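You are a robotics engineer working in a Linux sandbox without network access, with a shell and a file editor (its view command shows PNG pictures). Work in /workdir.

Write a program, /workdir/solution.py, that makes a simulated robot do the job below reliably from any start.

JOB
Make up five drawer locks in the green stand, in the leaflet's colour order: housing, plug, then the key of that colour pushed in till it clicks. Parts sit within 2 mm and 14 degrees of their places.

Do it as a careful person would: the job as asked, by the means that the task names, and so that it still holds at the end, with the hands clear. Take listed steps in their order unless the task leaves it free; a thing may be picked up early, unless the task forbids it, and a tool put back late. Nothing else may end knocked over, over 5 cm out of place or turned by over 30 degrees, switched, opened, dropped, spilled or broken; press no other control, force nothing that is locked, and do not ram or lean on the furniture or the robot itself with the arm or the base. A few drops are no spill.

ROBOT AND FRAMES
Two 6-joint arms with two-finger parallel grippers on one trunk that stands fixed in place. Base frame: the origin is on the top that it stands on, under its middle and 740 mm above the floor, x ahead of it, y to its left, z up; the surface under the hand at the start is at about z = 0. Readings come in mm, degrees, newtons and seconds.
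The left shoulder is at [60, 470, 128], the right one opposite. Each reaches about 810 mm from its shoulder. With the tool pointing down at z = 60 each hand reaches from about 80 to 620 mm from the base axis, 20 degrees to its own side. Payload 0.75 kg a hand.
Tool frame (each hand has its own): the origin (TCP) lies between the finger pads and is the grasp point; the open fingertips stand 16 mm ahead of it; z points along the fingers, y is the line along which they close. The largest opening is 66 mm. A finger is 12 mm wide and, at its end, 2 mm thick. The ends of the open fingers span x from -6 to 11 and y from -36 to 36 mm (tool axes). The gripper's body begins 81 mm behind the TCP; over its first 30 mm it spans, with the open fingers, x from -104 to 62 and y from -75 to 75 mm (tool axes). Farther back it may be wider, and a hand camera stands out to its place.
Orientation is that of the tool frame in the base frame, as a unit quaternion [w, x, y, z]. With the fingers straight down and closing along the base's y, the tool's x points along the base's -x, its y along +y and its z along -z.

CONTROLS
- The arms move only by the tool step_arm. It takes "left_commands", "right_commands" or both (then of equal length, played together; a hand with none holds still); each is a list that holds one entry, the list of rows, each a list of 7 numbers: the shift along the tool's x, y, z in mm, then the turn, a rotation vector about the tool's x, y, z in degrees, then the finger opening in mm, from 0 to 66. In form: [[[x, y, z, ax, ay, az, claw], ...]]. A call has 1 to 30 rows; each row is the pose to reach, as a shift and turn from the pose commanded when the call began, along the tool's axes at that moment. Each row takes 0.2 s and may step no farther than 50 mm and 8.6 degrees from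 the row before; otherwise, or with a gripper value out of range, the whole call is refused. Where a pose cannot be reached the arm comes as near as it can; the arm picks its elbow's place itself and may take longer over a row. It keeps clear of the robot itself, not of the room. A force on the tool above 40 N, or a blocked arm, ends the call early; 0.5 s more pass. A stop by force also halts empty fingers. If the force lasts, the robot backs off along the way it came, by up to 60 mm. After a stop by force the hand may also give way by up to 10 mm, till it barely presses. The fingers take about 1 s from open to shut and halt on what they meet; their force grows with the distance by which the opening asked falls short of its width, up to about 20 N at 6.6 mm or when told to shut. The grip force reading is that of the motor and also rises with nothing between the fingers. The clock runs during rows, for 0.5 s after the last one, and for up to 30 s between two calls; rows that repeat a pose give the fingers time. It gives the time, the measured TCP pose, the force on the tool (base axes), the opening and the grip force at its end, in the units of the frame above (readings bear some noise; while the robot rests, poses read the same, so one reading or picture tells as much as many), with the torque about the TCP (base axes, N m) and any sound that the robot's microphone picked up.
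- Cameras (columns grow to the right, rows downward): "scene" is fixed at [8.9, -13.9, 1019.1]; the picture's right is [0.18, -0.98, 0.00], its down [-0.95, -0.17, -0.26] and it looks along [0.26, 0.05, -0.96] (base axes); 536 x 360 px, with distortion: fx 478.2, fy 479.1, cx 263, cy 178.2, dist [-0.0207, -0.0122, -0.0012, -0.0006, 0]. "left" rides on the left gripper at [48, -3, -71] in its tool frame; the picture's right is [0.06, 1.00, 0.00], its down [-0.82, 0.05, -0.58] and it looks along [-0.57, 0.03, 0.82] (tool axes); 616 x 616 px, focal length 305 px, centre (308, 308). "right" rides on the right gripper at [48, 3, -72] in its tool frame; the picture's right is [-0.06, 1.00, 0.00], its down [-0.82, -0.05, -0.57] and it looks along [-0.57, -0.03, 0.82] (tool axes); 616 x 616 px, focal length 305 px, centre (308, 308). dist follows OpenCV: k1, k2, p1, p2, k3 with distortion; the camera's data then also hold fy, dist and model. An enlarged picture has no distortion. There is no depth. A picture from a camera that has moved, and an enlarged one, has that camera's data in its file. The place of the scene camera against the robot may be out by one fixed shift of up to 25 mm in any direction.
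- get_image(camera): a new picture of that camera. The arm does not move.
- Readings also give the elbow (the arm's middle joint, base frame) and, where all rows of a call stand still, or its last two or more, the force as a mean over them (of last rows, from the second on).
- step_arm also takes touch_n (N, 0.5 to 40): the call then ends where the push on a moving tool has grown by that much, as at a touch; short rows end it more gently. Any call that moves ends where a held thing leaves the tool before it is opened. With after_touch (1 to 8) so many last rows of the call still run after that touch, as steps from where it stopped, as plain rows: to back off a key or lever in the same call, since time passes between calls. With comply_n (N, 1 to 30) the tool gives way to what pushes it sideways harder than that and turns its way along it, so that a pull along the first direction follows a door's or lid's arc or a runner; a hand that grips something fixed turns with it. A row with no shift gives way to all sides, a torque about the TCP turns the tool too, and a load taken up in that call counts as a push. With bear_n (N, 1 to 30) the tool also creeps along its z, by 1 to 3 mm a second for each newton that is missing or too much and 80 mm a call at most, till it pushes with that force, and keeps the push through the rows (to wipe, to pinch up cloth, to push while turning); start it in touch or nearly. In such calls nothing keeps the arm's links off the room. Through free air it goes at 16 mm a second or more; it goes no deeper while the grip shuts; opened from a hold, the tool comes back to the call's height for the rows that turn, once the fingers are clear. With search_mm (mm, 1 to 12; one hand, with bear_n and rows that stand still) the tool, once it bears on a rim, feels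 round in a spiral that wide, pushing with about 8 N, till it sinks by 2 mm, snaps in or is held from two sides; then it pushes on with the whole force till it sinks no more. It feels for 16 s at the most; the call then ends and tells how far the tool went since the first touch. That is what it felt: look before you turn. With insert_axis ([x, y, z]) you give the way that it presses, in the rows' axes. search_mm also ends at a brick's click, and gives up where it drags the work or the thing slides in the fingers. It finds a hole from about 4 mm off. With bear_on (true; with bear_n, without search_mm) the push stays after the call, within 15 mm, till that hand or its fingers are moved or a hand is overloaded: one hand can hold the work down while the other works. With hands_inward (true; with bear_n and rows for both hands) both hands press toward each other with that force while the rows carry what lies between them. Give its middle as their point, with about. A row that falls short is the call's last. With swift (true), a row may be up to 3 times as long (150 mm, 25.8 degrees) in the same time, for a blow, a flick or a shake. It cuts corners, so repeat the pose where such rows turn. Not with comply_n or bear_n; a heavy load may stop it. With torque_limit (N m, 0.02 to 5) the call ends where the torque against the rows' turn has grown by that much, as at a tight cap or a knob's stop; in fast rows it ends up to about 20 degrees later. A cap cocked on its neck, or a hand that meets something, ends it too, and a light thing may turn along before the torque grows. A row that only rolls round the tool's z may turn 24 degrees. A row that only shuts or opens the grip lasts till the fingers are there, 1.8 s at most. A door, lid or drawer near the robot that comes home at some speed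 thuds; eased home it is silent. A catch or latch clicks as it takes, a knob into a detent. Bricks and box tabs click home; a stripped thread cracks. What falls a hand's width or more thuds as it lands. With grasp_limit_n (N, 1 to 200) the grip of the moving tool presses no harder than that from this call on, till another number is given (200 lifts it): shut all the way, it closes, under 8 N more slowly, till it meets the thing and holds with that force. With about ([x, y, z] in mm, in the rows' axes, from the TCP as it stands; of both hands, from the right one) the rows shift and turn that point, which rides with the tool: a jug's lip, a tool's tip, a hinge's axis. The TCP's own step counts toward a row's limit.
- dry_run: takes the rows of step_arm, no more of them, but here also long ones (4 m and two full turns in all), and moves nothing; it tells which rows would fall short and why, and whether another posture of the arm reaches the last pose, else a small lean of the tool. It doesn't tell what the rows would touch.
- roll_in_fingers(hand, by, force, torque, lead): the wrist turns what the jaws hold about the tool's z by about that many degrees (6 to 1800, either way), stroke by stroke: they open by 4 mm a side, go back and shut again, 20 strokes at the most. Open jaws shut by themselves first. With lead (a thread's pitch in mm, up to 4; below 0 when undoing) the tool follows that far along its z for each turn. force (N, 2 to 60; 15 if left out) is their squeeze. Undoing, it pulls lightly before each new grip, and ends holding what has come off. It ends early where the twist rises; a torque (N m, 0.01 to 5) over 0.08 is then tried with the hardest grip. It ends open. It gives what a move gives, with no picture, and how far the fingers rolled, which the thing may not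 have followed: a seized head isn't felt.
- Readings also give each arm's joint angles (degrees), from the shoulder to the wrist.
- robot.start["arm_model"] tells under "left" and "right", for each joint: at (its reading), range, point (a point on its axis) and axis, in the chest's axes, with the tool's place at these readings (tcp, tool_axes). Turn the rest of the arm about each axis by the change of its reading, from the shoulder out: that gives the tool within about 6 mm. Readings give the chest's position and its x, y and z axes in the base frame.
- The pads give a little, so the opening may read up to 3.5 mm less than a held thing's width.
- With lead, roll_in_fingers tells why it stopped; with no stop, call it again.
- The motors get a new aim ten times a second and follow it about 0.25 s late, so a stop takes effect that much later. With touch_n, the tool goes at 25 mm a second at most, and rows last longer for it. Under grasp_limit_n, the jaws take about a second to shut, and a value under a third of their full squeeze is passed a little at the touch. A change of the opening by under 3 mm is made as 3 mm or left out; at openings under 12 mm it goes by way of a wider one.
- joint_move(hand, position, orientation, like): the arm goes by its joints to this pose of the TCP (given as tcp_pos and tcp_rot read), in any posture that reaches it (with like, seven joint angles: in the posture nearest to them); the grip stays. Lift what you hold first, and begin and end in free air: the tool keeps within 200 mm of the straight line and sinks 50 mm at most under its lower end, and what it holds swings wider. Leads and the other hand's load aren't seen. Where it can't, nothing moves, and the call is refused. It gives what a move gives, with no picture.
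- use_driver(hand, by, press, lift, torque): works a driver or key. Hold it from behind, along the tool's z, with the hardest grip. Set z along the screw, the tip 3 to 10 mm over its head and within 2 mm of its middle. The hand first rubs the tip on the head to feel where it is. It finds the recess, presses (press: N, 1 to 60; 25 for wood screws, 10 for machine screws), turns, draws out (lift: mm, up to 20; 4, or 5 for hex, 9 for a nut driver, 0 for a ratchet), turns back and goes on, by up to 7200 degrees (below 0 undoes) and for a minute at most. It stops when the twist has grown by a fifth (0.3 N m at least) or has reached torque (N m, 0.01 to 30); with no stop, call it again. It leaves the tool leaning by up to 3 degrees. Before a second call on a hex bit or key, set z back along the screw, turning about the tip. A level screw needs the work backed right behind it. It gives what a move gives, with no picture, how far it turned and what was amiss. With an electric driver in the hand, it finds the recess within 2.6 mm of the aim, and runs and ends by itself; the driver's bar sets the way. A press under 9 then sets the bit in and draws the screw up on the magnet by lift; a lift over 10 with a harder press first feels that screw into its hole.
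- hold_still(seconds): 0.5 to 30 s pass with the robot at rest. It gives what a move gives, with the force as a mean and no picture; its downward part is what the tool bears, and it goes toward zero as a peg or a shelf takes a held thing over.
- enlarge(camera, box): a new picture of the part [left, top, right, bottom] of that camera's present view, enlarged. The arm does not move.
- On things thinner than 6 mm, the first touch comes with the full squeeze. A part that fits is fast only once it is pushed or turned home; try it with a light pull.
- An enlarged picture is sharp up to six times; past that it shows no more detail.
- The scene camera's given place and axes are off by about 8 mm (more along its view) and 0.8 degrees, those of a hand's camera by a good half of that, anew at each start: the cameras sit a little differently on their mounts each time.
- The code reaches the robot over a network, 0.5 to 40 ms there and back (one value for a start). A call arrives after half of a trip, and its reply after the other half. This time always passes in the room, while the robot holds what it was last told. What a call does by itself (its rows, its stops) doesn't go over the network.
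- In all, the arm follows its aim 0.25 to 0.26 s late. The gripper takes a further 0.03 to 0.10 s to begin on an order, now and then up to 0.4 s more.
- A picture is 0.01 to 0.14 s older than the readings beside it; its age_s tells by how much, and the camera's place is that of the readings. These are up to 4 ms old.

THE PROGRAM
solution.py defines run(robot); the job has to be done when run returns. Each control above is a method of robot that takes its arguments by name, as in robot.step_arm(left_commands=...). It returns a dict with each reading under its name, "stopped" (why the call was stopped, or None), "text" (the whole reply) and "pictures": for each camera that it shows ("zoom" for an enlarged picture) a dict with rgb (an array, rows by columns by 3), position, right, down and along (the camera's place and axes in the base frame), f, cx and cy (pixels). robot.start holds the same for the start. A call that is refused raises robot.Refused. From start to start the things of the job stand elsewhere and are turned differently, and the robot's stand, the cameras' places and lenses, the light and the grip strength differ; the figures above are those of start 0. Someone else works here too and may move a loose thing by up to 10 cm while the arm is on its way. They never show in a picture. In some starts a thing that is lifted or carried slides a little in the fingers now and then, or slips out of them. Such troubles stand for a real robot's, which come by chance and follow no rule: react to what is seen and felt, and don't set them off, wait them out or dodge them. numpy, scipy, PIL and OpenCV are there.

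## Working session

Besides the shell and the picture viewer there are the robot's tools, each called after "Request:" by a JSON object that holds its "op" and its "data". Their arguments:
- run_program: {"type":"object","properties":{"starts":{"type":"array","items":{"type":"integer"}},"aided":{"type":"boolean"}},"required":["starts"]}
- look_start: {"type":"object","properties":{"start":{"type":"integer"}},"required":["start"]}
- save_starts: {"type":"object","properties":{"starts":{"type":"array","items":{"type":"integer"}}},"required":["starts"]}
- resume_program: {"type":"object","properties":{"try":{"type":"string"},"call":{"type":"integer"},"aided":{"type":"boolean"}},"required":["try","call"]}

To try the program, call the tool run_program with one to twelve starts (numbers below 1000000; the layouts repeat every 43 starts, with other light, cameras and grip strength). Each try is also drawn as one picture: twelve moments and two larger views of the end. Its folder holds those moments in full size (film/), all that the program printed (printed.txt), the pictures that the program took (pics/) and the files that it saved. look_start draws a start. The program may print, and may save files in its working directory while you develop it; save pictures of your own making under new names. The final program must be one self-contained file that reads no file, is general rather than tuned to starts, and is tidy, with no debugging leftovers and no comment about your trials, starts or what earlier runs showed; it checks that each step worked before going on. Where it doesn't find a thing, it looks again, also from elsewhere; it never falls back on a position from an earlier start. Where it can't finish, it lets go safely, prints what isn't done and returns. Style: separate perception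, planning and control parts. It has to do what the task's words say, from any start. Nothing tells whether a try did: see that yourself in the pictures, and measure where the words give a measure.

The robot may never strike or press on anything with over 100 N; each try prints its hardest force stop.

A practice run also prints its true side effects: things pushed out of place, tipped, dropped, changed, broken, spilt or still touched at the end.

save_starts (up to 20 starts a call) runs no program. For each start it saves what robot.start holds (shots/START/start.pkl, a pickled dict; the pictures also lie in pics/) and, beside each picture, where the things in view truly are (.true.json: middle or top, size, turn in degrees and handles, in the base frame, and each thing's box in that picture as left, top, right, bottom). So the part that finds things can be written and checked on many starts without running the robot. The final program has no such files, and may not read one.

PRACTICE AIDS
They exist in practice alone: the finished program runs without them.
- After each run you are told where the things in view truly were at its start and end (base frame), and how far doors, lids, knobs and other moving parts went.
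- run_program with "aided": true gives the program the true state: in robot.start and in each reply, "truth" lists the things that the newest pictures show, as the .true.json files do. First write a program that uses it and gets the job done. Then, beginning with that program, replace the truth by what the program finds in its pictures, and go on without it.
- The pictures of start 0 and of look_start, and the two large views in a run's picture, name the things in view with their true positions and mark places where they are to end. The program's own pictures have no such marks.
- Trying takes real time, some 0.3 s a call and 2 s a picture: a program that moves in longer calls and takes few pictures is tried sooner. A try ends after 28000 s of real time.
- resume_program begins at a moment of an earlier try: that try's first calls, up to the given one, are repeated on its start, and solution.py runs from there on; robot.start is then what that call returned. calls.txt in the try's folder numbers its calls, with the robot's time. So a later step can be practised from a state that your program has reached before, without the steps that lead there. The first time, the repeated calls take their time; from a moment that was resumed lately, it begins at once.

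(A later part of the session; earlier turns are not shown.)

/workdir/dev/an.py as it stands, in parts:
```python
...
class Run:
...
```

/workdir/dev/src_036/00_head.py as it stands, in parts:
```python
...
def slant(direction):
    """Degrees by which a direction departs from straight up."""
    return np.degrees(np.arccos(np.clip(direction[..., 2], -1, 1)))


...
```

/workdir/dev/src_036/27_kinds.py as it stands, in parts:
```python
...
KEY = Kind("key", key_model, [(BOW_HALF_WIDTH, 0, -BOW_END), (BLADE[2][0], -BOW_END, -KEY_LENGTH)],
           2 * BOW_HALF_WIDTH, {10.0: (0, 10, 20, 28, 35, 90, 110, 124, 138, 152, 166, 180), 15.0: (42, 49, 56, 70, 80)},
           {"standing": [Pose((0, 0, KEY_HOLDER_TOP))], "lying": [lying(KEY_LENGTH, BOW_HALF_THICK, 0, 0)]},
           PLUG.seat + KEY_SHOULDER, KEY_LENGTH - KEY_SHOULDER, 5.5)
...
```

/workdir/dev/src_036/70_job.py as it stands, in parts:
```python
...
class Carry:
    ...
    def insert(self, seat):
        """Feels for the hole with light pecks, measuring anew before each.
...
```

Request:
{"op": "run_program", "data": {"starts": [432,433,435,437,439,440,441,442,444,445,447], "aided": true}}

```text
start 432: the program ran to its end; ended at 889 s after 731 calls; force stops 0; side effects: none; picture: runs/036_start432/film.png
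truly, at the start (base frame, mm): drawer lock housing middle [223.0, 310.0, 12.0], turned -21.0 degrees; green-capped plug middle [186.0, 123.0, 17.0], turned 100.0 degrees; drawer lock housing middle [212.0, -7.0, 12.0], turned -33.0 degrees; blue-capped plug middle [415.0, 39.0, 17.0], turned 145.0 degrees; drawer lock housing middle [437.0, -10.0, 12.0], turned 26.0 degrees; white-capped plug middle [473.0, 210.0, 17.0], turned -8.0 degrees; drawer lock housing middle [248.0, 240.0, 24.0], turned 121.0 degrees; red-capped plug middle [371.0, 11.0, 17.0], turned -76.0 degrees; drawer lock housing middle [208.0, 74.0, 12.0], turned 24.0 degrees; yellow-capped plug middle [290.0, 115.0, 7.0], turned 7.0 degrees; green key middle [217.0, -220.0, 31.0], turned -67.0 degrees; white key middle [231.0, -253.0, 31.0], turned -67.0 degrees; red key middle [203.0, -187.0, 31.0], turned -67.0 degrees; yellow key middle [245.0, -286.0, 31.0], turned -67.0 degrees; leaflet middle [578.0, -97.0, 133.0], turned -92.0 degrees; shell board middle [253.0, 148.0, 6.0], turned -93.0 degrees
truly, at the end (base frame, mm): drawer lock housing middle [315.0, 20.0, 35.0], turned 89.0 degrees; drawer lock housing middle [315.0, -130.0, 35.0], turned -90.0 degrees; blue-capped plug middle [315.0, -30.0, 34.0], turned 90.0 degrees; drawer lock housing middle [315.0, -180.0, 35.0], turned -90.0 degrees; white-capped plug middle [315.0, -80.0, 34.0], turned -92.0 degrees; drawer lock housing middle [315.0, -30.0, 35.0], turned -90.0 degrees; red-capped plug middle [315.0, -130.0, 34.0], turned -88.0 degrees; drawer lock housing middle [315.0, -80.0, 35.0], turned -90.0 degrees; yellow-capped plug middle [315.0, -180.0, 34.0], turned -88.0 degrees; green key middle [314.0, 20.0, 50.0], turned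 -88.0 degrees; blue key middle [315.0, -30.0, 50.0], turned -90.0 degrees; white key middle [315.0, -80.0, 50.0], turned -91.0 degrees; red key middle [315.0, -130.0, 50.0], turned -88.0 degrees; yellow key middle [315.0, -180.0, 51.0], turned -88.0 degrees; key holder middle [231.0, -254.0, 16.0], turned -67.0 degrees; plug holder middle [385.0, 210.0, 12.0], turned -90.0 degrees
All five locks are made up.

start 433: the program ran to its end; ended at 945 s after 777 calls; force stops 0; side effects: none; picture: runs/036_start433/film.png
truly, at the start (base frame, mm): drawer lock housing middle [448.0, 133.0, 12.0], turned -113.0 degrees; green-capped plug middle [252.0, 66.0, 17.0], turned -86.0 degrees; drawer lock housing middle [356.0, -36.0, 12.0], turned -168.0 degrees; blue-capped plug middle [227.0, 290.0, 17.0], turned -136.0 degrees; drawer lock housing middle [429.0, 353.0, 12.0], turned -25.0 degrees; white-capped plug middle [479.0, 252.0, 17.0], turned 103.0 degrees; drawer lock housing middle [140.0, 120.0, 12.0], turned 153.0 degrees; red-capped plug middle [283.0, -90.0, 17.0], turned -50.0 degrees; drawer lock housing middle [448.0, 48.0, 12.0], turned -4.0 degrees; yellow-capped plug middle [322.0, 297.0, 17.0], turned 102.0 degrees; green key middle [289.0, -379.0, 31.0], turned -125.0 degrees; blue key middle [227.0, -467.0, 31.0], turned -125.0 degrees; white key middle [268.0, -408.0, 31.0], turned -125.0 degrees; red key middle [309.0, -349.0, 31.0], turned -125.0 degrees; yellow key middle [248.0, -438.0, 31.0], turned -125.0 degrees; plug holder middle [385.0, 210.0, 12.0], turned -90.0 degrees
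truly, at the end (base frame, mm): drawer lock housing middle [315.0, -30.0, 35.0], turned -90.0 degrees; drawer lock housing middle [315.0, -180.0, 35.0], turned -90.0 degrees; blue-capped plug middle [315.0, -30.0, 34.0], turned -91.0 degrees; drawer lock housing middle [315.0, 20.0, 35.0], turned -90.0 degrees; white-capped plug middle [315.0, -80.0, 34.0], turned 87.0 degrees; drawer lock housing middle [315.0, -80.0, 35.0], turned 90.0 degrees; red-capped plug middle [316.0, -130.0, 34.0], turned -90.0 degrees; drawer lock housing middle [315.0, -130.0, 35.0], turned -90.0 degrees; yellow-capped plug middle [315.0, -180.0, 34.0], turned -90.0 degrees; green key middle [315.0, 20.0, 50.0], turned -90.0 degrees; blue key middle [315.0, -30.0, 50.0], turned 89.0 degrees; white key middle [316.0, -80.0, 50.0], turned -93.0 degrees; red key middle [316.0, -130.0, 50.0], turned -89.0 degrees; yellow key middle [315.0, -180.0, 50.0], turned -89.0 degrees; key holder middle [273.0, -405.0, 16.0], turned -124.0 degrees; shell board middle [171.0, 208.0, 6.0], turned -88.0 degrees
All five locks are made up.

start 435: the program ran to its end; ended at 925 s after 771 calls; force stops 0; side effects: none; picture: runs/036_start435/film.png
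truly, at the start (base frame, mm): drawer lock housing middle [107.0, 350.0, 12.0], turned 43.0 degrees; green-capped plug middle [88.0, 212.0, 17.0], turned 130.0 degrees; drawer lock housing middle [293.0, 412.0, 12.0], turned -126.0 degrees; blue-capped plug middle [64.0, 292.0, 17.0], turned 91.0 degrees; drawer lock housing middle [130.0, 146.0, 10.0], turned -177.0 degrees; white-capped plug middle [67.0, 32.0, 17.0], turned -14.0 degrees; drawer lock housing middle [178.0, 217.0, 12.0], turned -80.0 degrees; red-capped plug middle [267.0, -82.0, 17.0], turned -94.0 degrees; drawer lock housing middle [305.0, 158.0, 12.0], turned 132.0 degrees; yellow-capped plug middle [250.0, 28.0, 17.0], turned -39.0 degrees; green key middle [276.0, -262.0, 31.0], turned -76.0 degrees; blue key middle [303.0, -367.0, 31.0], turned -76.0 degrees; white key middle [285.0, -297.0, 31.0], turned -76.0 degrees; red key middle [267.0, -228.0, 31.0], turned -76.0 degrees; yellow key middle [294.0, -332.0, 31.0], turned -76.0 degrees; sealed carton middle [520.0, -496.0, 98.0], turned -91.0 degrees
truly, at the end (base frame, mm): drawer lock housing middle [165.0, 20.0, 35.0], turned 90.0 degrees; blue-capped plug middle [165.0, 20.0, 34.0], turned 91.0 degrees; drawer lock housing middle [165.0, -130.0, 35.0], turned -90.0 degrees; white-capped plug middle [165.0, -30.0, 34.0], turned 91.0 degrees; drawer lock housing middle [165.0, -30.0, 35.0], turned -90.0 degrees; red-capped plug middle [164.0, -80.0, 34.0], turned -91.0 degrees; drawer lock housing middle [165.0, -80.0, 35.0], turned -90.0 degrees; yellow-capped plug middle [165.0, -130.0, 34.0], turned -86.0 degrees; green key middle [165.0, 71.0, 50.0], turned -88.0 degrees; blue key middle [166.0, 20.0, 50.0], turned -89.0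 degrees; white key middle [166.0, -30.0, 50.0], turned -88.0 degrees; red key middle [164.0, -80.0, 50.0], turned -91.0 degrees; yellow key middle [165.0, -130.0, 50.0], turned -85.0 degrees; sealed carton middle [520.0, -496.0, 98.0], turned -91.0 degrees; key holder middle [282.0, -297.0, 16.0], turned -76.0 degrees; plug holder middle [235.0, 260.0, 12.0], turned -90.0 degrees
All five locks are made up.

start 437: the program ran to its end; ended at 965 s after 747 calls; force stops 0; side effects: none; picture: runs/036_start437/film.png
truly, at the start (base frame, mm): drawer lock housing middle [326.0, 201.0, 10.0], turned 82.0 degrees; green-capped plug middle [209.0, 72.0, 17.0], turned -57.0 degrees; drawer lock housing middle [262.0, 134.0, 12.0], turned -82.0 degrees; blue-capped plug middle [406.0, 96.0, 17.0], turned 142.0 degrees; drawer lock housing middle [444.0, 275.0, 12.0], turned 147.0 degrees; white-capped plug middle [424.0, 431.0, 17.0], turned -85.0 degrees; drawer lock housing middle [459.0, 203.0, 12.0], turned -6.0 degrees; red-capped plug middle [248.0, -44.0, 17.0], turned 121.0 degrees; drawer lock housing middle [459.0, 48.0, 12.0], turned 34.0 degrees; yellow-capped plug middle [241.0, 440.0, 17.0], turned -130.0 degrees; green key middle [236.0, -274.0, 31.0], turned -113.0 degrees; blue key middle [194.0, -373.0, 31.0], turned -113.0 degrees; white key middle [222.0, -307.0, 31.0], turned -113.0 degrees; red key middle [250.0, -241.0, 31.0], turned -113.0 degrees; yellow key middle [208.0, -340.0, 31.0], turned -113.0 degrees; plug holder middle [385.0, 310.0, 12.0], turned -90.0 degrees
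truly, at the end (base frame, mm): drawer lock housing middle [315.0, -80.0, 35.0], turned -90.0 degrees; drawer lock housing middle [315.0, 20.0, 35.0], turned -88.0 degrees; blue-capped plug middle [315.0, 70.0, 34.0], turned -88.0 degrees; drawer lock housing middle [315.0, 120.0, 35.0], turned 90.0 degrees; white-capped plug middle [316.0, 20.0, 34.0], turned -90.0 degrees; drawer lock housing middle [315.0, 70.0, 35.0], turned 90.0 degrees; red-capped plug middle [315.0, -30.0, 34.0], turned 90.0 degrees; drawer lock housing middle [315.0, -30.0, 35.0], turned 90.0 degrees; yellow-capped plug middle [316.0, -80.0, 34.0], turned 92.0 degrees; green key middle [314.0, 120.0, 50.0], turned -87.0 degrees; blue key middle [315.0, 70.0, 50.0], turned 93.0 degrees; white key middle [316.0, 20.0, 50.0], turned -89.0 degrees; red key middle [316.0, -31.0, 50.0], turned -88.0 degrees; yellow key middle [316.0, -80.0, 50.0], turned -88.0 degrees; shell board middle [285.0, 310.0, 6.0], turned -90.0 degrees; key holder middle [222.0, -305.0, 16.0], turned -113.0 degrees
All five locks are made up.

start 439: the program ran to its end; ended at 981 s after 776 calls; force stops 0; side effects: none; picture: runs/036_start439/film.png
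truly, at the start (base frame, mm): drawer lock housing middle [312.0, 9.0, 12.0], turned -140.0 degrees; green-capped plug middle [129.0, 18.0, 17.0], turned -7.0 degrees; drawer lock housing middle [115.0, 125.0, 12.0], turned 101.0 degrees; blue-capped plug middle [255.0, 66.0, 17.0], turned 119.0 degrees; drawer lock housing middle [233.0, 276.0, 12.0], turned -136.0 degrees; white-capped plug middle [100.0, 52.0, 17.0], turned -117.0 degrees; drawer lock housing middle [339.0, 75.0, 12.0], turned 50.0 degrees; red-capped plug middle [361.0, -127.0, 17.0], turned 105.0 degrees; drawer lock housing middle [313.0, -55.0, 12.0], turned 29.0 degrees; yellow-capped plug middle [333.0, 331.0, 17.0], turned 172.0 degrees; green key middle [285.0, -220.0, 31.0], turned -106.0 degrees; blue key middle [256.0, -324.0, 31.0], turned -106.0 degrees; white key middle [275.0, -254.0, 31.0], turned -106.0 degrees; red key middle [295.0, -185.0, 31.0], turned -106.0 degrees; yellow key middle [266.0, -289.0, 31.0], turned -106.0 degrees; leaflet middle [492.0, -76.0, 133.0], turned -90.0 degrees
truly, at the end (base frame, mm): drawer lock housing middle [215.0, -130.0, 35.0], turned 90.0 degrees; drawer lock housing middle [215.0, -30.0, 35.0], turned -90.0 degrees; blue-capped plug middle [215.0, -30.0, 34.0], turned -90.0 degrees; drawer lock housing middle [215.0, 20.0, 35.0], turned -90.0 degrees; white-capped plug middle [215.0, -80.0, 34.0], turned -89.0 degrees; drawer lock housing middle [215.0, -80.0, 35.0], turned -88.0 degrees; red-capped plug middle [215.0, -130.0, 34.0], turned 87.0 degrees; drawer lock housing middle [215.0, -180.0, 35.0], turned -90.0 degrees; yellow-capped plug middle [215.0, -180.0, 34.0], turned 90.0 degrees; green key middle [216.0, 20.0, 50.0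], turned -93.0 degrees; blue key middle [216.0, -30.0, 50.0], turned -91.0 degrees; white key middle [215.0, -80.0, 51.0], turned -90.0 degrees; red key middle [216.0, -130.0, 50.0], turned -92.0 degrees; yellow key middle [215.0, -180.0, 50.0], turned -90.0 degrees; key holder middle [278.0, -251.0, 16.0], turned -105.0 degrees; plug holder middle [311.0, 229.0, 12.0], turned -84.0 degrees
the right arm was stopped: stopped in row 2 (right hand): the held thing left the tool; the commanded pose is now the measured one
All five locks are made up.

start 440: the program ran to its end; ended at 1474 s after 1132 calls; force stops 0; side effects: dl key holder tipped; picture: runs/036_start440/film.png
truly, at the start (base frame, mm): drawer lock housing middle [440.0, 355.0, 12.0], turned 51.0 degrees; green-capped plug middle [431.0, 44.0, 17.0], turned -57.0 degrees; drawer lock housing middle [244.0, 105.0, 12.0], turned -148.0 degrees; blue-capped plug middle [389.0, 243.0, 17.0], turned 138.0 degrees; drawer lock housing middle [363.0, 190.0, 12.0], turned 109.0 degrees; white-capped plug middle [224.0, 309.0, 17.0], turned 116.0 degrees; drawer lock housing middle [273.0, 486.0, 12.0], turned 65.0 degrees; drawer lock housing middle [233.0, 470.0, 12.0], turned 90.0 degrees; yellow-capped plug middle [306.0, 390.0, 29.0], turned 126.0 degrees; green key middle [219.0, -196.0, 31.0], turned -76.0 degrees; blue key middle [245.0, -301.0, 31.0], turned -76.0 degrees; white key middle [228.0, -231.0, 31.0], turned -76.0 degrees; red key middle [210.0, -161.0, 31.0], turned -76.0 degrees; yellow key middle [236.0, -266.0, 31.0], turned -76.0 degrees; plug holder middle [385.0, 360.0, 12.0], turned -90.0 degrees; sealed carton middle [670.0, -396.0, 98.0], turned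 -91.0 degrees
truly, at the end (base frame, mm): drawer lock housing middle [315.0, 70.0, 35.0], turned 90.0 degrees; green-capped plug middle [315.0, 170.0, 34.0], turned 89.0 degrees; drawer lock housing middle [315.0, -30.0, 35.0], turned 90.0 degrees; drawer lock housing middle [315.0, 20.0, 35.0], turned 96.0 degrees; drawer lock housing middle [315.0, 170.0, 35.0], turned 90.0 degrees; red-capped plug middle [315.0, 20.0, 34.0], turned -83.0 degrees; drawer lock housing middle [315.0, 120.0, 35.0], turned 90.0 degrees; yellow-capped plug middle [315.0, -30.0, 34.0], turned 94.0 degrees; green key middle [316.0, 170.0, 50.0], turned -90.0 degrees; blue key middle [316.0, 120.0, 50.0], turned -91.0 degrees; white key middle [314.0, 70.0, 50.0], turned -92.0 degrees; red key middle [315.0, 20.0, 50.0], turned -83.0 degrees; yellow key middle [316.0, -30.0, 50.0], turned -86.0 degrees; shell board middle [316.0, 357.0, 6.0], turned -87.0 degrees; plug holder middle [385.0, 360.0, 12.0], turned -90.0 degrees; key holder middle [195.0, -237.0, 22.0], turned -81.0 degrees
the right arm was stopped: stopped in row 3 (right hand): the held thing left the tool; the commanded pose is now the measured one
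the key isn't in the yellow lock
the key isn't in the yellow lock
All five locks are made up.

start 441: the program ran to its end; ended at 1007 s after 801 calls; force stops 0; side effects: none; picture: runs/036_start441/film.png
truly, at the start (base frame, mm): drawer lock housing middle [223.0, 177.0, 24.0], turned 30.0 degrees; green-capped plug middle [390.0, 320.0, 17.0], turned -117.0 degrees; drawer lock housing middle [227.0, 24.0, 12.0], turned 147.0 degrees; blue-capped plug middle [251.0, 389.0, 17.0], turned -118.0 degrees; drawer lock housing middle [279.0, 205.0, 12.0], turned -91.0 degrees; white-capped plug middle [161.0, 73.0, 17.0], turned 32.0 degrees; drawer lock housing middle [183.0, 249.0, 12.0], turned -43.0 degrees; red-capped plug middle [428.0, 353.0, 17.0], turned -121.0 degrees; drawer lock housing middle [361.0, -27.0, 12.0], turned -70.0 degrees; yellow-capped plug middle [137.0, 35.0, 17.0], turned 155.0 degrees; green key middle [282.0, -331.0, 31.0], turned -73.0 degrees; blue key middle [314.0, -434.0, 31.0], turned -73.0 degrees; white key middle [293.0, -365.0, 31.0], turned -73.0 degrees; red key middle [272.0, -296.0, 31.0], turned -73.0 degrees; yellow key middle [304.0, -399.0, 31.0], turned -73.0 degrees; plug holder middle [335.0, 260.0, 12.0], turned -90.0 degrees
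truly, at the end (base frame, mm): drawer lock housing middle [265.0, -30.0, 35.0], turned 90.0 degrees; drawer lock housing middle [265.0, -80.0, 35.0], turned 90.0 degrees; drawer lock housing middle [265.0, 70.0, 35.0], turned -90.0 degrees; white-capped plug middle [265.0, -30.0, 34.0], turned 91.0 degrees; drawer lock housing middle [265.0, 20.0, 35.0], turned 90.0 degrees; red-capped plug middle [265.0, -80.0, 34.0], turned -87.0 degrees; drawer lock housing middle [265.0, -130.0, 35.0], turned -90.0 degrees; yellow-capped plug middle [265.0, -130.0, 34.0], turned 90.0 degrees; green key middle [265.0, 70.0, 50.0], turned -92.0 degrees; blue key middle [266.0, 20.0, 50.0], turned 91.0 degrees; white key middle [265.0, -30.0, 50.0], turned -88.0 degrees; red key middle [265.0, -80.0, 50.0], turned -87.0 degrees; yellow key middle [265.0, -130.0, 50.0], turned 91.0 degrees; key holder middle [291.0, -366.0, 16.0], turned -73.0 degrees; plug holder middle [335.0, 260.0, 12.0], turned -90.0 degrees; shell board middle [235.0, 260.0, 6.0], turned -90.0 degrees
a housing is no longer where it was seen
the right arm was stopped: stopped in row 10 (right hand): the held thing left the tool; the commanded pose is now the measured one
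All five locks are made up.

start 442: the program ran to its end; ended at 1028 s after 818 calls; force stops 0; side effects: none; picture: runs/036_start442/film.png
truly, at the start (base frame, mm): drawer lock housing middle [399.0, 372.0, 12.0], turned -154.0 degrees; green-capped plug middle [328.0, 341.0, 17.0], turned -163.0 degrees; drawer lock housing middle [268.0, 10.0, 12.0], turned -24.0 degrees; blue-capped plug middle [449.0, 252.0, 17.0], turned 148.0 degrees; drawer lock housing middle [449.0, 182.0, 12.0], turned 84.0 degrees; white-capped plug middle [336.0, 226.0, 17.0], turned 141.0 degrees; drawer lock housing middle [224.0, 357.0, 12.0], turned -142.0 degrees; red-capped plug middle [459.0, -39.0, 17.0], turned 21.0 degrees; drawer lock housing middle [216.0, 59.0, 12.0], turned 41.0 degrees; yellow-capped plug middle [462.0, 314.0, 17.0], turned -54.0 degrees; green key middle [394.0, -308.0, 31.0], turned -104.0 degrees; blue key middle [367.0, -413.0, 31.0], turned -104.0 degrees; white key middle [385.0, -343.0, 31.0], turned -104.0 degrees; red key middle [403.0, -273.0, 31.0], turned -104.0 degrees; yellow key middle [376.0, -378.0, 31.0], turned -104.0 degrees; plug holder middle [385.0, 210.0, 12.0], turned -90.0 degrees
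truly, at the end (base frame, mm): drawer lock housing middle [315.0, 20.0, 35.0], turned -90.0 degrees; drawer lock housing middle [315.0, -180.0, 35.0], turned 90.0 degrees; blue-capped plug middle [315.0, -30.0, 34.0], turned -90.0 degrees; drawer lock housing middle [315.0, -80.0, 35.0], turned 90.0 degrees; white-capped plug middle [315.0, -80.0, 34.0], turned 88.0 degrees; drawer lock housing middle [315.0, -30.0, 35.0], turned -90.0 degrees; red-capped plug middle [315.0, -130.0, 34.0], turned -90.0 degrees; drawer lock housing middle [315.0, -130.0, 35.0], turned -90.0 degrees; yellow-capped plug middle [315.0, -180.0, 34.0], turned -88.0 degrees; green key middle [316.0, 20.0, 51.0], turned -91.0 degrees; blue key middle [315.0, -30.0, 50.0], turned -90.0 degrees; white key middle [316.0, -80.0, 50.0], turned 87.0 degrees; red key middle [316.0, -130.0, 50.0], turned -90.0 degrees; yellow key middle [316.0, -180.0, 50.0], turned -89.0 degrees; key holder middle [387.0, -343.0, 16.0], turned -105.0 degrees; shell board middle [285.0, 210.0, 6.0], turned -90.0 degrees
the right arm was stopped: stopped in row 5 (right hand): the held thing left the tool; the commanded pose is now the measured one
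All five locks are made up.

start 444: the program ran to its end; ended at 927 s after 745 calls; force stops 0; side effects: none; picture: runs/036_start444/film.png
truly, at the start (base frame, mm): drawer lock housing middle [452.0, 108.0, 12.0], turned -127.0 degrees; green-capped plug middle [396.0, 357.0, 17.0], turned -64.0 degrees; drawer lock housing middle [227.0, 355.0, 12.0], turned -51.0 degrees; blue-capped plug middle [402.0, -27.0, 17.0], turned 80.0 degrees; drawer lock housing middle [333.0, 162.0, 12.0], turned 142.0 degrees; white-capped plug middle [418.0, 323.0, 17.0], turned 40.0 degrees; drawer lock housing middle [468.0, 336.0, 12.0], turned -176.0 degrees; red-capped plug middle [215.0, 308.0, 17.0], turned 179.0 degrees; drawer lock housing middle [212.0, 45.0, 12.0], turned -16.0 degrees; yellow-capped plug middle [198.0, 251.0, 17.0], turned -28.0 degrees; green key middle [429.0, -218.0, 31.0], turned -106.0 degrees; blue key middle [398.0, -321.0, 31.0], turned -106.0 degrees; red key middle [439.0, -183.0, 31.0], turned -106.0 degrees; yellow key middle [408.0, -287.0, 31.0], turned -106.0 degrees; shell board middle [285.0, 210.0, 6.0], turned -90.0 degrees; plug holder middle [385.0, 210.0, 12.0], turned -90.0 degrees
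truly, at the end (base frame, mm): drawer lock housing middle [315.0, -130.0, 35.0], turned -90.0 degrees; drawer lock housing middle [315.0, 20.0, 35.0], turned -90.0 degrees; blue-capped plug middle [315.0, -31.0, 34.0], turned 89.0 degrees; drawer lock housing middle [315.0, -80.0, 35.0], turned 89.0 degrees; white-capped plug middle [315.0, -80.0, 34.0], turned 86.0 degrees; drawer lock housing middle [315.0, -30.0, 35.0], turned 90.0 degrees; red-capped plug middle [316.0, -130.0, 34.0], turned 88.0 degrees; drawer lock housing middle [315.0, -180.0, 35.0], turned -89.0 degrees; yellow-capped plug middle [316.0, -180.0, 34.0], turned -92.0 degrees; green key middle [316.0, 20.0, 50.0], turned 87.0 degrees; blue key middle [315.0, -31.0, 50.0], turned -91.0 degrees; white key middle [315.0, -80.0, 50.0], turned -93.0 degrees; red key middle [316.0, -130.0, 50.0], turned -92.0 degrees; yellow key middle [316.0, -180.0, 50.0], turned -91.0 degrees; shell board middle [285.0, 210.0, 6.0], turned -90.0 degrees; key holder middle [417.0, -253.0, 16.0], turned -106.0 degrees
a housing is no longer where it was seen
All five locks are made up.

start 445: the program ran to its end; ended at 867 s after 688 calls; force stops 0; side effects: none; picture: runs/036_start445/film.png
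truly, at the start (base frame, mm): drawer lock housing middle [175.0, 17.0, 12.0], turned -20.0 degrees; green-capped plug middle [101.0, 208.0, 29.0], turned -46.0 degrees; drawer lock housing middle [343.0, 143.0, 12.0], turned 4.0 degrees; blue-capped plug middle [292.0, 56.0, 17.0], turned 137.0 degrees; drawer lock housing middle [307.0, 3.0, 12.0], turned -171.0 degrees; white-capped plug middle [370.0, 204.0, 17.0], turned 157.0 degrees; drawer lock housing middle [144.0, 345.0, 12.0], turned 70.0 degrees; red-capped plug middle [340.0, -51.0, 17.0], turned -61.0 degrees; drawer lock housing middle [136.0, 85.0, 12.0], turned 135.0 degrees; yellow-capped plug middle [250.0, 268.0, 17.0], turned -152.0 degrees; green key middle [289.0, -337.0, 31.0], turned -74.0 degrees; blue key middle [319.0, -441.0, 31.0], turned -74.0 degrees; white key middle [299.0, -371.0, 31.0], turned -74.0 degrees; red key middle [279.0, -302.0, 31.0], turned -74.0 degrees; yellow key middle [309.0, -406.0, 31.0], turned -74.0 degrees; plug holder middle [285.0, 210.0, 12.0], turned -90.0 degrees
truly, at the end (base frame, mm): drawer lock housing middle [215.0, -130.0, 35.0], turned -90.0 degrees; drawer lock housing middle [215.0, -30.0, 35.0], turned 90.0 degrees; blue-capped plug middle [215.0, -30.0, 34.0], turned -93.0 degrees; drawer lock housing middle [215.0, -180.0, 35.0], turned 89.0 degrees; white-capped plug middle [216.0, -80.0, 34.0], turned -87.0 degrees; drawer lock housing middle [215.0, 20.0, 35.0], turned -90.0 degrees; red-capped plug middle [215.0, -130.0, 34.0], turned -88.0 degrees; drawer lock housing middle [215.0, -80.0, 35.0], turned -90.0 degrees; yellow-capped plug middle [216.0, -180.0, 34.0], turned 87.0 degrees; green key middle [216.0, 20.0, 50.0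], turned -91.0 degrees; blue key middle [216.0, -31.0, 50.0], turned 88.0 degrees; white key middle [216.0, -80.0, 50.0], turned -87.0 degrees; red key middle [216.0, -130.0, 50.0], turned -89.0 degrees; yellow key middle [216.0, -180.0, 50.0], turned 86.0 degrees; key holder middle [298.0, -373.0, 16.0], turned -75.0 degrees; sealed carton middle [570.0, -546.0, 98.0], turned -91.0 degrees
All five locks are made up.

start 447: the program ran to its end; ended at 1075 s after 853 calls; force stops 0; side effects: none; picture: runs/036_start447/film.png
truly, at the start (base frame, mm): drawer lock housing middle [343.0, 320.0, 12.0], turned 107.0 degrees; green-capped plug middle [230.0, 330.0, 17.0], turned 73.0 degrees; drawer lock housing middle [113.0, 83.0, 12.0], turned 146.0 degrees; blue-capped plug middle [186.0, 211.0, 29.0], turned 45.0 degrees; drawer lock housing middle [217.0, 96.0, 10.0], turned 0.0 degrees; white-capped plug middle [229.0, 139.0, 29.0], turned 157.0 degrees; drawer lock housing middle [304.0, 58.0, 12.0], turned -121.0 degrees; red-capped plug middle [89.0, 6.0, 17.0], turned 121.0 degrees; drawer lock housing middle [182.0, -10.0, 12.0], turned -99.0 degrees; yellow-capped plug middle [111.0, 332.0, 7.0], turned -163.0 degrees; green key middle [118.0, -226.0, 31.0], turned -123.0 degrees; blue key middle [59.0, -316.0, 31.0], turned -123.0 degrees; white key middle [99.0, -256.0, 31.0], turned -123.0 degrees; red key middle [138.0, -195.0, 31.0], turned -123.0 degrees; yellow key middle [79.0, -286.0, 31.0], turned -123.0 degrees; leaflet middle [501.0, -142.0, 133.0], turned -90.0 degrees
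truly, at the end (base frame, mm): drawer lock housing middle [215.0, -30.0, 35.0], turned 90.0 degrees; blue-capped plug middle [215.0, -30.0, 34.0], turned 93.0 degrees; drawer lock housing middle [215.0, -180.0, 35.0], turned 93.0 degrees; white-capped plug middle [215.0, -80.0, 34.0], turned 91.0 degrees; drawer lock housing middle [215.0, -80.0, 35.0], turned -90.0 degrees; red-capped plug middle [215.0, -130.0, 34.0], turned 90.0 degrees; drawer lock housing middle [215.0, -130.0, 35.0], turned -90.0 degrees; yellow-capped plug middle [215.0, -180.0, 34.0], turned 94.0 degrees; green key middle [215.0, 20.0, 50.0], turned -90.0 degrees; blue key middle [215.0, -30.0, 50.0], turned 94.0 degrees; white key middle [215.0, -80.0, 50.0], turned -89.0 degrees; red key middle [216.0, -130.0, 51.0], turned -90.0 degrees; yellow key middle [214.0, -180.0, 50.0], turned -86.0 degrees; sealed carton middle [570.0, -546.0, 98.0], turned -91.0 degrees; plug holder middle [285.0, 210.0, 12.0], turned -90.0 degrees; key holder middle [102.0, -248.0, 16.0], turned -125.0 degrees
a housing is no longer where it was seen
All five locks are made up.
```

```bash
cd /workdir && export OMP_NUM_THREADS=1 OPENBLAS_NUM_THREADS=1; python3 dev/tl.py 036_start440 | sed -n '/PICK key/,$p' | cut -c1-420
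```

```text
1394 c547 t670 PICK key l c29 (218.8 -198.2 58.9) lean38 S89 saw[kg82/5 kw75/35 kr45/38] 
1432 c549 t676 PICK key l c15 (213.9 -197.8 59.0) lean34 2nd61(-0.2 0.3 -0.4) g(0.1 0.2 -0.1) H70 SEAT c11 H73 S69 H77 S68 peck6.5(-0.1 0.4) <snap> drv0.2 S62 IN67/75(1.9 0.1 -1.5 0.0) 
1505 c585 t717 PICK key r c18 (242.5 -303.8 59.0) lean29 S78 saw[kb79/2 ky74/38] 
1530 c588 t726 PICK key r c5 (241.6 -302.4 59.0) lean25 2nd56(-0.3 1.7 -1.6) g(0.8 0.3 -0.2) H53 SEAT c8 H65 S62 H67 S62 peck6.7(0.5 0.2) <snap> drv0.7 S48 IN68/70(-0.8 -0.1 -0.6 0.9) 
1607 c626 t770 PICK key r c12 (222.3 -233.4 59.0) lean22 S69 saw[ky76/35 kw70/4] 
1626 c628 t775 PICK key r c2 (225.3 -231.0 59.0) lean19 2nd64(-0.3 0.4 -0.5) g(-0.4 -0.1 0.7) H55 SEAT c5 H54 S53 H53 S56 peck0.2(0.3 1.3) H53 S57 peck-0.1(-0.5 1.8) H54 S57 peck-1.1(-0.9 2.2) H52 S52 peck-1.2(0.6 1.0) H52 S55 peck-1.2(0.5 1.6) H57(-2.0 -0.2 2.3 -0.8 4.5 0.1) S52 peck0.5(0.2 1.7) H54 S52 peck7.6(-0.5 -1.0) <snap> drv1.0 S44 IN68/58(0.6 -2.0 0.7 -1.0) 
1845 c734 t892 PICK key r c3 (205.6 -162.2 59.0) lean1 S79 saw[kr79/1] 
1856 c736 t897 PICK key r c-7 (206.8 -161.4 59.0) lean1 2nd62(-0.3 0.4 -1.4) g(0.1 -0.5 -0.5) H78 SEAT c2 H68 S49 H66 S52 peck7.6(-0.3 -0.1) <snap> drv-1.8 S42 IN75/80(-1.0 -1.2 -2.1 -0.5) 
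1949 c782 t943 PICK key r c3 (233.5 -266.2 59.0) lean1 S70 saw[ky76/1] 
1962 c784 t948 PICK key r c-6 (233.3 -267.0 59.0) lean3 2nd66(-0.5 1.2 -2.2) g(0.0 0.1 -0.3) H77 SEAT c3 STOP stopped in row 3 (right hand): the held thing left the tool; 
1992 !!the right arm was stopped: stopped in row 3 (right hand): the held thing left the tool; the commanded pose is now the measured one 
2076 SURVEY 1 parts 3 boards 
2077 c821 t977 PICK key r c155 (303.4 -152.1 1.7) lean7 saw[ky76/4] 
2089 c823 t1012 PICK key r c140 (302.6 -149.1 3.8) lean4 2nd56(-0.2 -1.6 -3.0) g(-0.1 -0.3 0.6) H61 REST(75.8 -164.0 3.0) c131 H63 down(3.0 -1.3 0.7) 
2128 c845 t1039 PICK key r c51 (78.9 -165.8 3.0) lean41 saw[ky74/2] 
2139 c848 t1047 PICK key r c40 (77.4 -164.9 2.6) lean43 2nd61(0.0 -0.3 1.7) g(0.2 -0.1 0.8) H67 SEAT c19 H57(-2.1 -0.2 3.5 -4.1 6.7 -2.7) S69 SEAT c33 H58 S59 H53(0.7 0.0 -1.1 -0.5 -4.3 -0.2) S59 peck0.7(0.1 1.5) H59(-0.6 -0.0 1.1 2.8 8.0 1.8) S64 peck5.9(-0.1 1.1) drv14.3 S36 IN51/20(4.5 4.5 -1.0 -4.9) 
2337 !!the key isn't in the yellow lock S38 IN30/4(1.6 -2.2 0.4 8.4) S43 IN35/3(2.1 2.6 10.3 -6.0) 
2418 SURVEY 1 parts 3 boards 
2419 c976 t1206 PICK key l c164 (377.0 10.5 2.3) lean24 S64 saw[ky75/1] 
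2430 c978 t1224 PICK key l c152 (376.9 9.8 2.5) lean23 2nd61(-0.7 -0.0 -1.2) g(-0.3 -0.6 -0.1) H61(-2.2 -0.3 -2.8 -0.7 13.8 -0.8) REST(110.0 -182.0 3.0) c136 H47(-4.6 0.2 6.0 5.7 27.1 -12.0) SEAT c51 H48(0.4 -0.5 -1.4 -7.8 30.0 11.8) S45 SEAT c15 H63(-4.9 1.1 6.7 10.9 -29.6 5.1) S42 SEAT c55 H66 S43 H67 S40 peck6.4(1.3 0.2) drv-8.1 S38 IN42/17(-2.5 2.5 5.6 -1.8) 
2535 !!the key isn't in the yellow lock S37 IN25/3(-2.9 -1.5 8.4 7.6) S43 IN35/2(0.2 -0.9 0.0 -3.7) 
2658 SURVEY 1 parts 3 boards 
2659 c1059 t1344 PICK key r c155 (317.8 -81.2 8.9) lean3 S64 saw[ky79/5] 
2679 c1062 t1381 PICK key r c150 (317.3 -80.7 4.4) lean3 2nd56(-0.2 1.4 4.0) g(0.1 -0.9 -0.7) H51 REST(75.8 -174.0 3.0) c134 H57 down(-1.6 -0.5 1.8) 
2720 c1085 t1412 PICK key r c50 (74.0 -174.7 3.1) lean40 saw[ky74/2] 
2731 c1088 t1419 PICK key r c40 (71.7 -175.2 3.1) lean43 2nd63(-0.1 -0.4 1.1) g(-0.3 0.4 1.0) H70 SEAT c20 H60 S65 H56(-2.2 -0.3 4.2 0.9 2.2 1.0) S64 peck7.1(-0.8 0.2) <snap> drv-0.6 S39 IN70/72(-2.5 0.2 -0.1 -1.4) 
```

View /workdir/runs/036_start440/film.png

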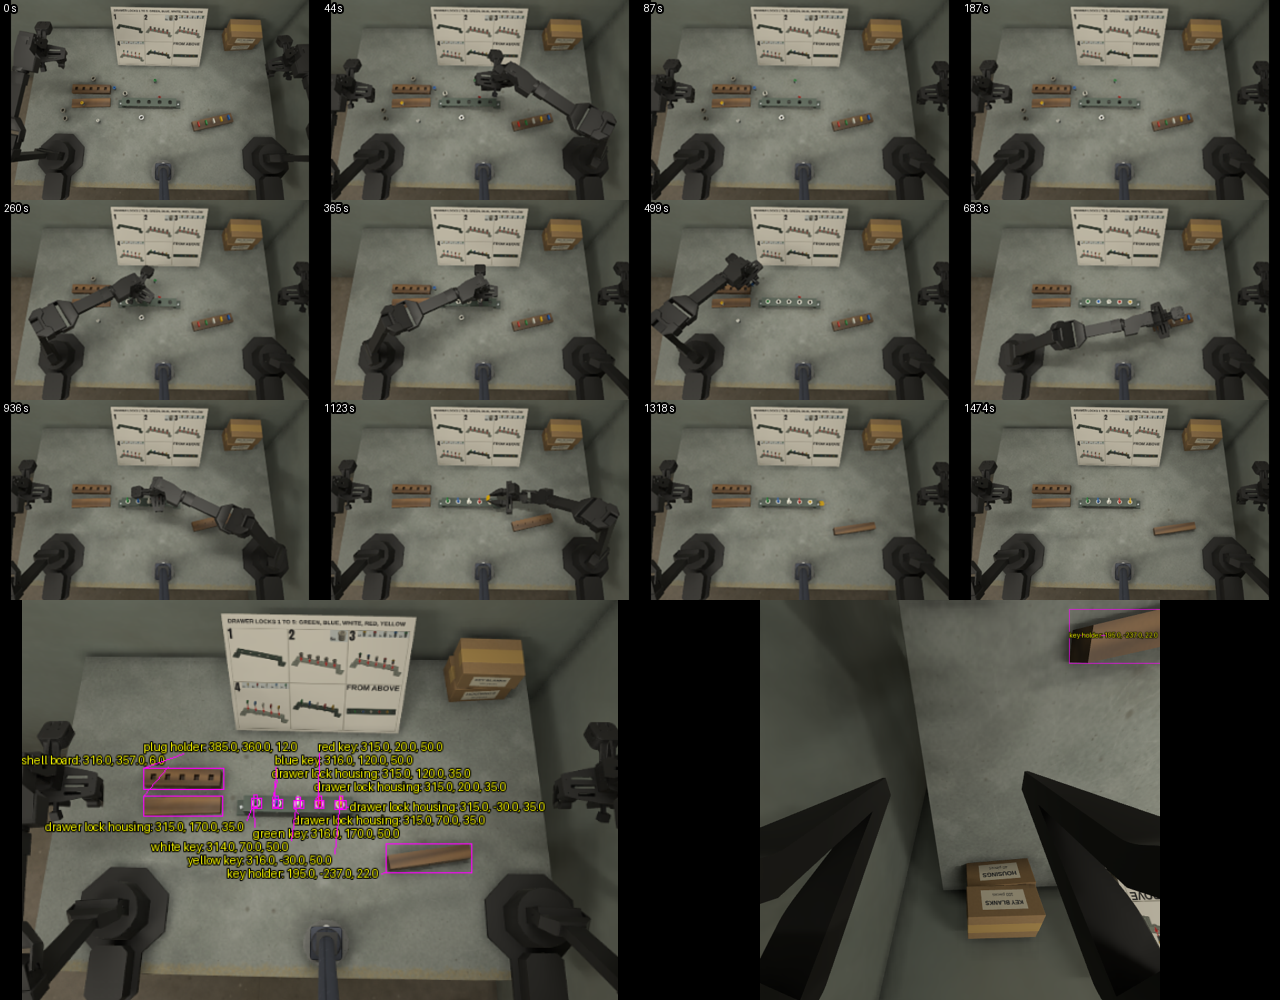

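```bash
cd /workdir && export OMP_NUM_THREADS=1 OPENBLAS_NUM_THREADS=1; python3 - <<'E'
import sys; sys.path.insert(0,'dev')
from an import *
R=Run('036_start440'); last=None; c=0
for i,(n,kw,r) in enumerate(R.log):
    if n not in('note','start'): c+=1
    if i<1940: continue
    for t in r.get('truth',[]):
        if t['name']=='key holder' and (t['centre'],t['tilt'])!=last: last=(t['centre'],t['tilt']); print(i,c,'HOLDER',t['centre'],t['yaw'],t['tilt'])
    if n=='note' and 'held' in kw:
        j=i
        while not (R.log[j][0]=='note' and 'cam' in R.log[j][1]): j-=1
        tool=R.log[j][1]['tool']; T=[t for t in R.log[j-1][2].get('truth',[]) if t['name']=='yellow key']
        p=tool*kw['held']; print(i,c,'held lean %.0f'%slant(-kw['held'].R[:,2]),'sc %.2f'%kw['score'],'tilt %.0f'%slant(p.R[:,2]),p(KEY.middle).round(),T and (T[0]['tilt'],T[0]['centre']))
    if n=='note' and 'tight' in kw: print(i,c,'tight',kw['tight'])
    if n=='note' and 'surveyed' in kw: print(i,c,'boards',[(b.p.round(),round(float(b.yaw))) for b in kw['boards'] if b.p[2]>30])
    if n=='step_arm' and 2430<i<2530:
        s='left' if 'left_commands' in kw else 'right'; print('   ',i,c,s,len(kw[s+'_commands'][0]),np.round(r[s+'_tcp_pos']),np.round(r[s+'_contact_force']),r[s+'_grip_width'],r.get('heard') or '')
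E
```

```text
1950 783 HOLDER [227.0, -231.0, 16.0] -76.0 0
1982 795 HOLDER [226.0, -231.0, 16.0] -76.0 0
1983 796 HOLDER [226.0, -230.0, 16.0] -76.0 0
1987 798 held lean 2 sc 0.77 tilt 1 [ 232. -266.   78.] (0, [235.0, -265.0, 80.0])
2076 821 boards [(array([ 224., -231.,   32.]), 104)]
2114 837 held lean 87 sc 0.61 tilt 91 [ 298. -178.   49.] (90, [299.0, -175.0, 50.0])
2119 839 held lean 87 sc 0.63 tilt 91 [ 101. -151.   31.] (89, [103.0, -152.0, 30.0])
2162 861 held lean 49 sc 0.67 tilt 91 [ 104. -153.   54.] (90, [107.0, -153.0, 51.0])
2167 863 held lean 56 sc 0.57 tilt 7 [313. -31.  95.] (1, [315.0, -29.0, 96.0])
2173 865 held lean 58 sc 0.58 tilt 3 [313. -33. 102.] (8, [314.0, -31.0, 102.0])
2186 871 held lean 54 sc 0.53 tilt 5 [314. -31.  85.] (11, [316.0, -30.0, 86.0])
2209 882 held lean 62 sc 0.59 tilt 7 [312. -34.  84.] (7, [314.0, -31.0, 85.0])
2418 976 boards [(array([ 224., -231.,   32.]), 104)]
    2432 980 left 3 [366.  13.  55.] [-9. 10. -1.] 32.9 
    2433 981 left 2 [368.  12.  43.] [ 2. -3.  1.] 32.9 
    2438 983 left 2 [366.  11.  39.] [1. 0. 2.] 32.9 
    2440 984 left 2 [367.  11.  35.] [ 1. -2.  3.] 32.9 
    2442 985 left 2 [367.  11.  31.] [ 2. -1.  2.] 32.9 
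    2444 986 left 2 [367.  11.  27.] [ 2. -2.  2.] 32.9 
    2446 987 left 2 [367.  11.  27.] [ 2. -3.  0.] 33.2 
    2448 988 left 3 [367.  11.  27.] [ 2. -3.  0.] 23.5 
    2449 989 left 5 [366.  12.  47.] [ 1. -0. -4.] 23.5 
    2450 990 left 2 [365.  12.  65.] [ 2. -2. -7.] 23.5 
2453 991 held lean 55 sc 0.61 tilt 78 [349.  -0.  38.] (77, [351.0, 3.0, 39.0])
2455 992 HOLDER [187.0, -240.0, 22.0] -76.0 90
    2455 992 left 14 [ 134. -189.   60.] [ 2. -4.  7.] 21.9 
2458 993 held lean 28 sc 0.47 tilt 64 [ 122. -217.   29.] (41, [128.0, -183.0, 21.0])
2460 994 HOLDER [195.0, -237.0, 22.0] -81.0 90
    2460 994 left 29 [308. -11. 120.] [ 6. -8.  0.] 21.9 
    2461 995 left 2 [322.  -8. 137.] [ 4. -6. -0.] 21.9 
2464 996 held lean 10 sc 0.48 tilt 29 [310. -46. 105.] (119, [311.0, -49.0, 134.0])
    2467 997 left 8 [314. -11. 142.] [-2.  4. -0.] 21.9 
2470 998 held lean 29 sc 0.63 tilt 32 [318. -15. 100.] (90, [316.0, -52.0, 126.0])
    2473 999 left 7 [320.  -7. 143.] [ 5. -8. -0.] 21.9 
2476 1000 held lean 29 sc 0.66 tilt 1 [315. -32.  98.] (121, [318.0, -50.0, 142.0])
    2478 1001 left 2 [317.  -9. 144.] [ 5. -8.  1.] 21.9 
    2479 1002 left 2 [317.  -8. 140.] [ 1. -0.  3.] 21.9 
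    2481 1003 left 2 [317.  -9. 136.] [ 2. -0.  2.] 21.9 
    2483 1004 left 2 [317.  -9. 132.] [ 1. -0.  2.] 21.9 
2487 1005 held lean 29 sc 0.67 tilt 1 [312. -34.  87.] (121, [316.0, -52.0, 131.0])
    2489 1006 left 2 [318.  -9. 130.] [-5.  7. -1.] 21.9 
    2491 1007 left 2 [319.  -9. 130.] [-0.  0.  3.] 21.9 
    2493 1008 left 2 [319.  -8. 127.] [-0. -1.  2.] 21.9 
    2495 1009 left 2 [319.  -9. 126.] [ 1. -1.  3.] 21.9 
    2497 1010 left 2 [318.  -9. 123.] [-0.  1.  1.] 21.9 
    2499 1011 left 2 [319.  -9. 120.] [ 1. -2.  2.] 21.9 
    2501 1012 left 2 [320.  -8. 117.] [ 1. -2.  2.] 21.9 
    2504 1013 left 2 [319. -10. 112.] [ 0. -2.  2.] 21.9 
    2506 1014 left 2 [318. -10. 111.] [ 1. -1.  3.] 21.9 
    2508 1015 left 2 [318. -10. 105.] [ 1. -0.  3.] 21.9 
    2510 1016 left 2 [319. -11. 100.] [ 1. -1.  2.] 21.9 
    2512 1017 left 2 [319. -11.  98.] [ 1. -0.  2.] 21.9 
    2514 1018 left 2 [318. -11.  95.] [ 1. -1.  2.] 21.9 
    2516 1019 left 2 [318. -11.  92.] [ 1. -0.  2.] 21.9 
    2518 1020 left 2 [318. -11.  90.] [ 0. -0.  2.] 21.9 
    2520 1021 left 2 [319. -11.  89.] [ 1. -1.  3.] 21.9 
    2522 1022 left 2 [318. -11.  87.] [ 1. -0.  2.] 21.9 
    2525 1023 left 2 [318. -12.  87.] [-2.  3. -2.] 21.9 
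    2526 1024 left 3 [318. -12.  87.] [ 1. -1. -0.] 32.9 
    2527 1025 left 3 [318. -12. 100.] [ 1.  0. -4.] 32.9 
    2528 1026 left 2 [317. -12. 130.] [-0.  0. -3.] 32.9 
2658 1059 boards [(array([ 224., -231.,   32.]), 104)]
2704 1076 held lean 79 sc 0.51 tilt 82 [ 321. -109.   50.] (80, [322.0, -105.0, 52.0])
2709 1078 held lean 79 sc 0.57 tilt 91 [ 103. -159.   34.] (90, [106.0, -161.0, 33.0])
2760 1104 held lean 49 sc 0.70 tilt 91 [  96. -161.   53.] (90, [100.0, -161.0, 51.0])
2765 1106 held lean 48 sc 0.60 tilt 1 [313. -34.  95.] (1, [314.0, -30.0, 95.0])
2776 1111 held lean 50 sc 0.56 tilt 3 [311. -28.  84.] (1, [313.0, -28.0, 85.0])
```

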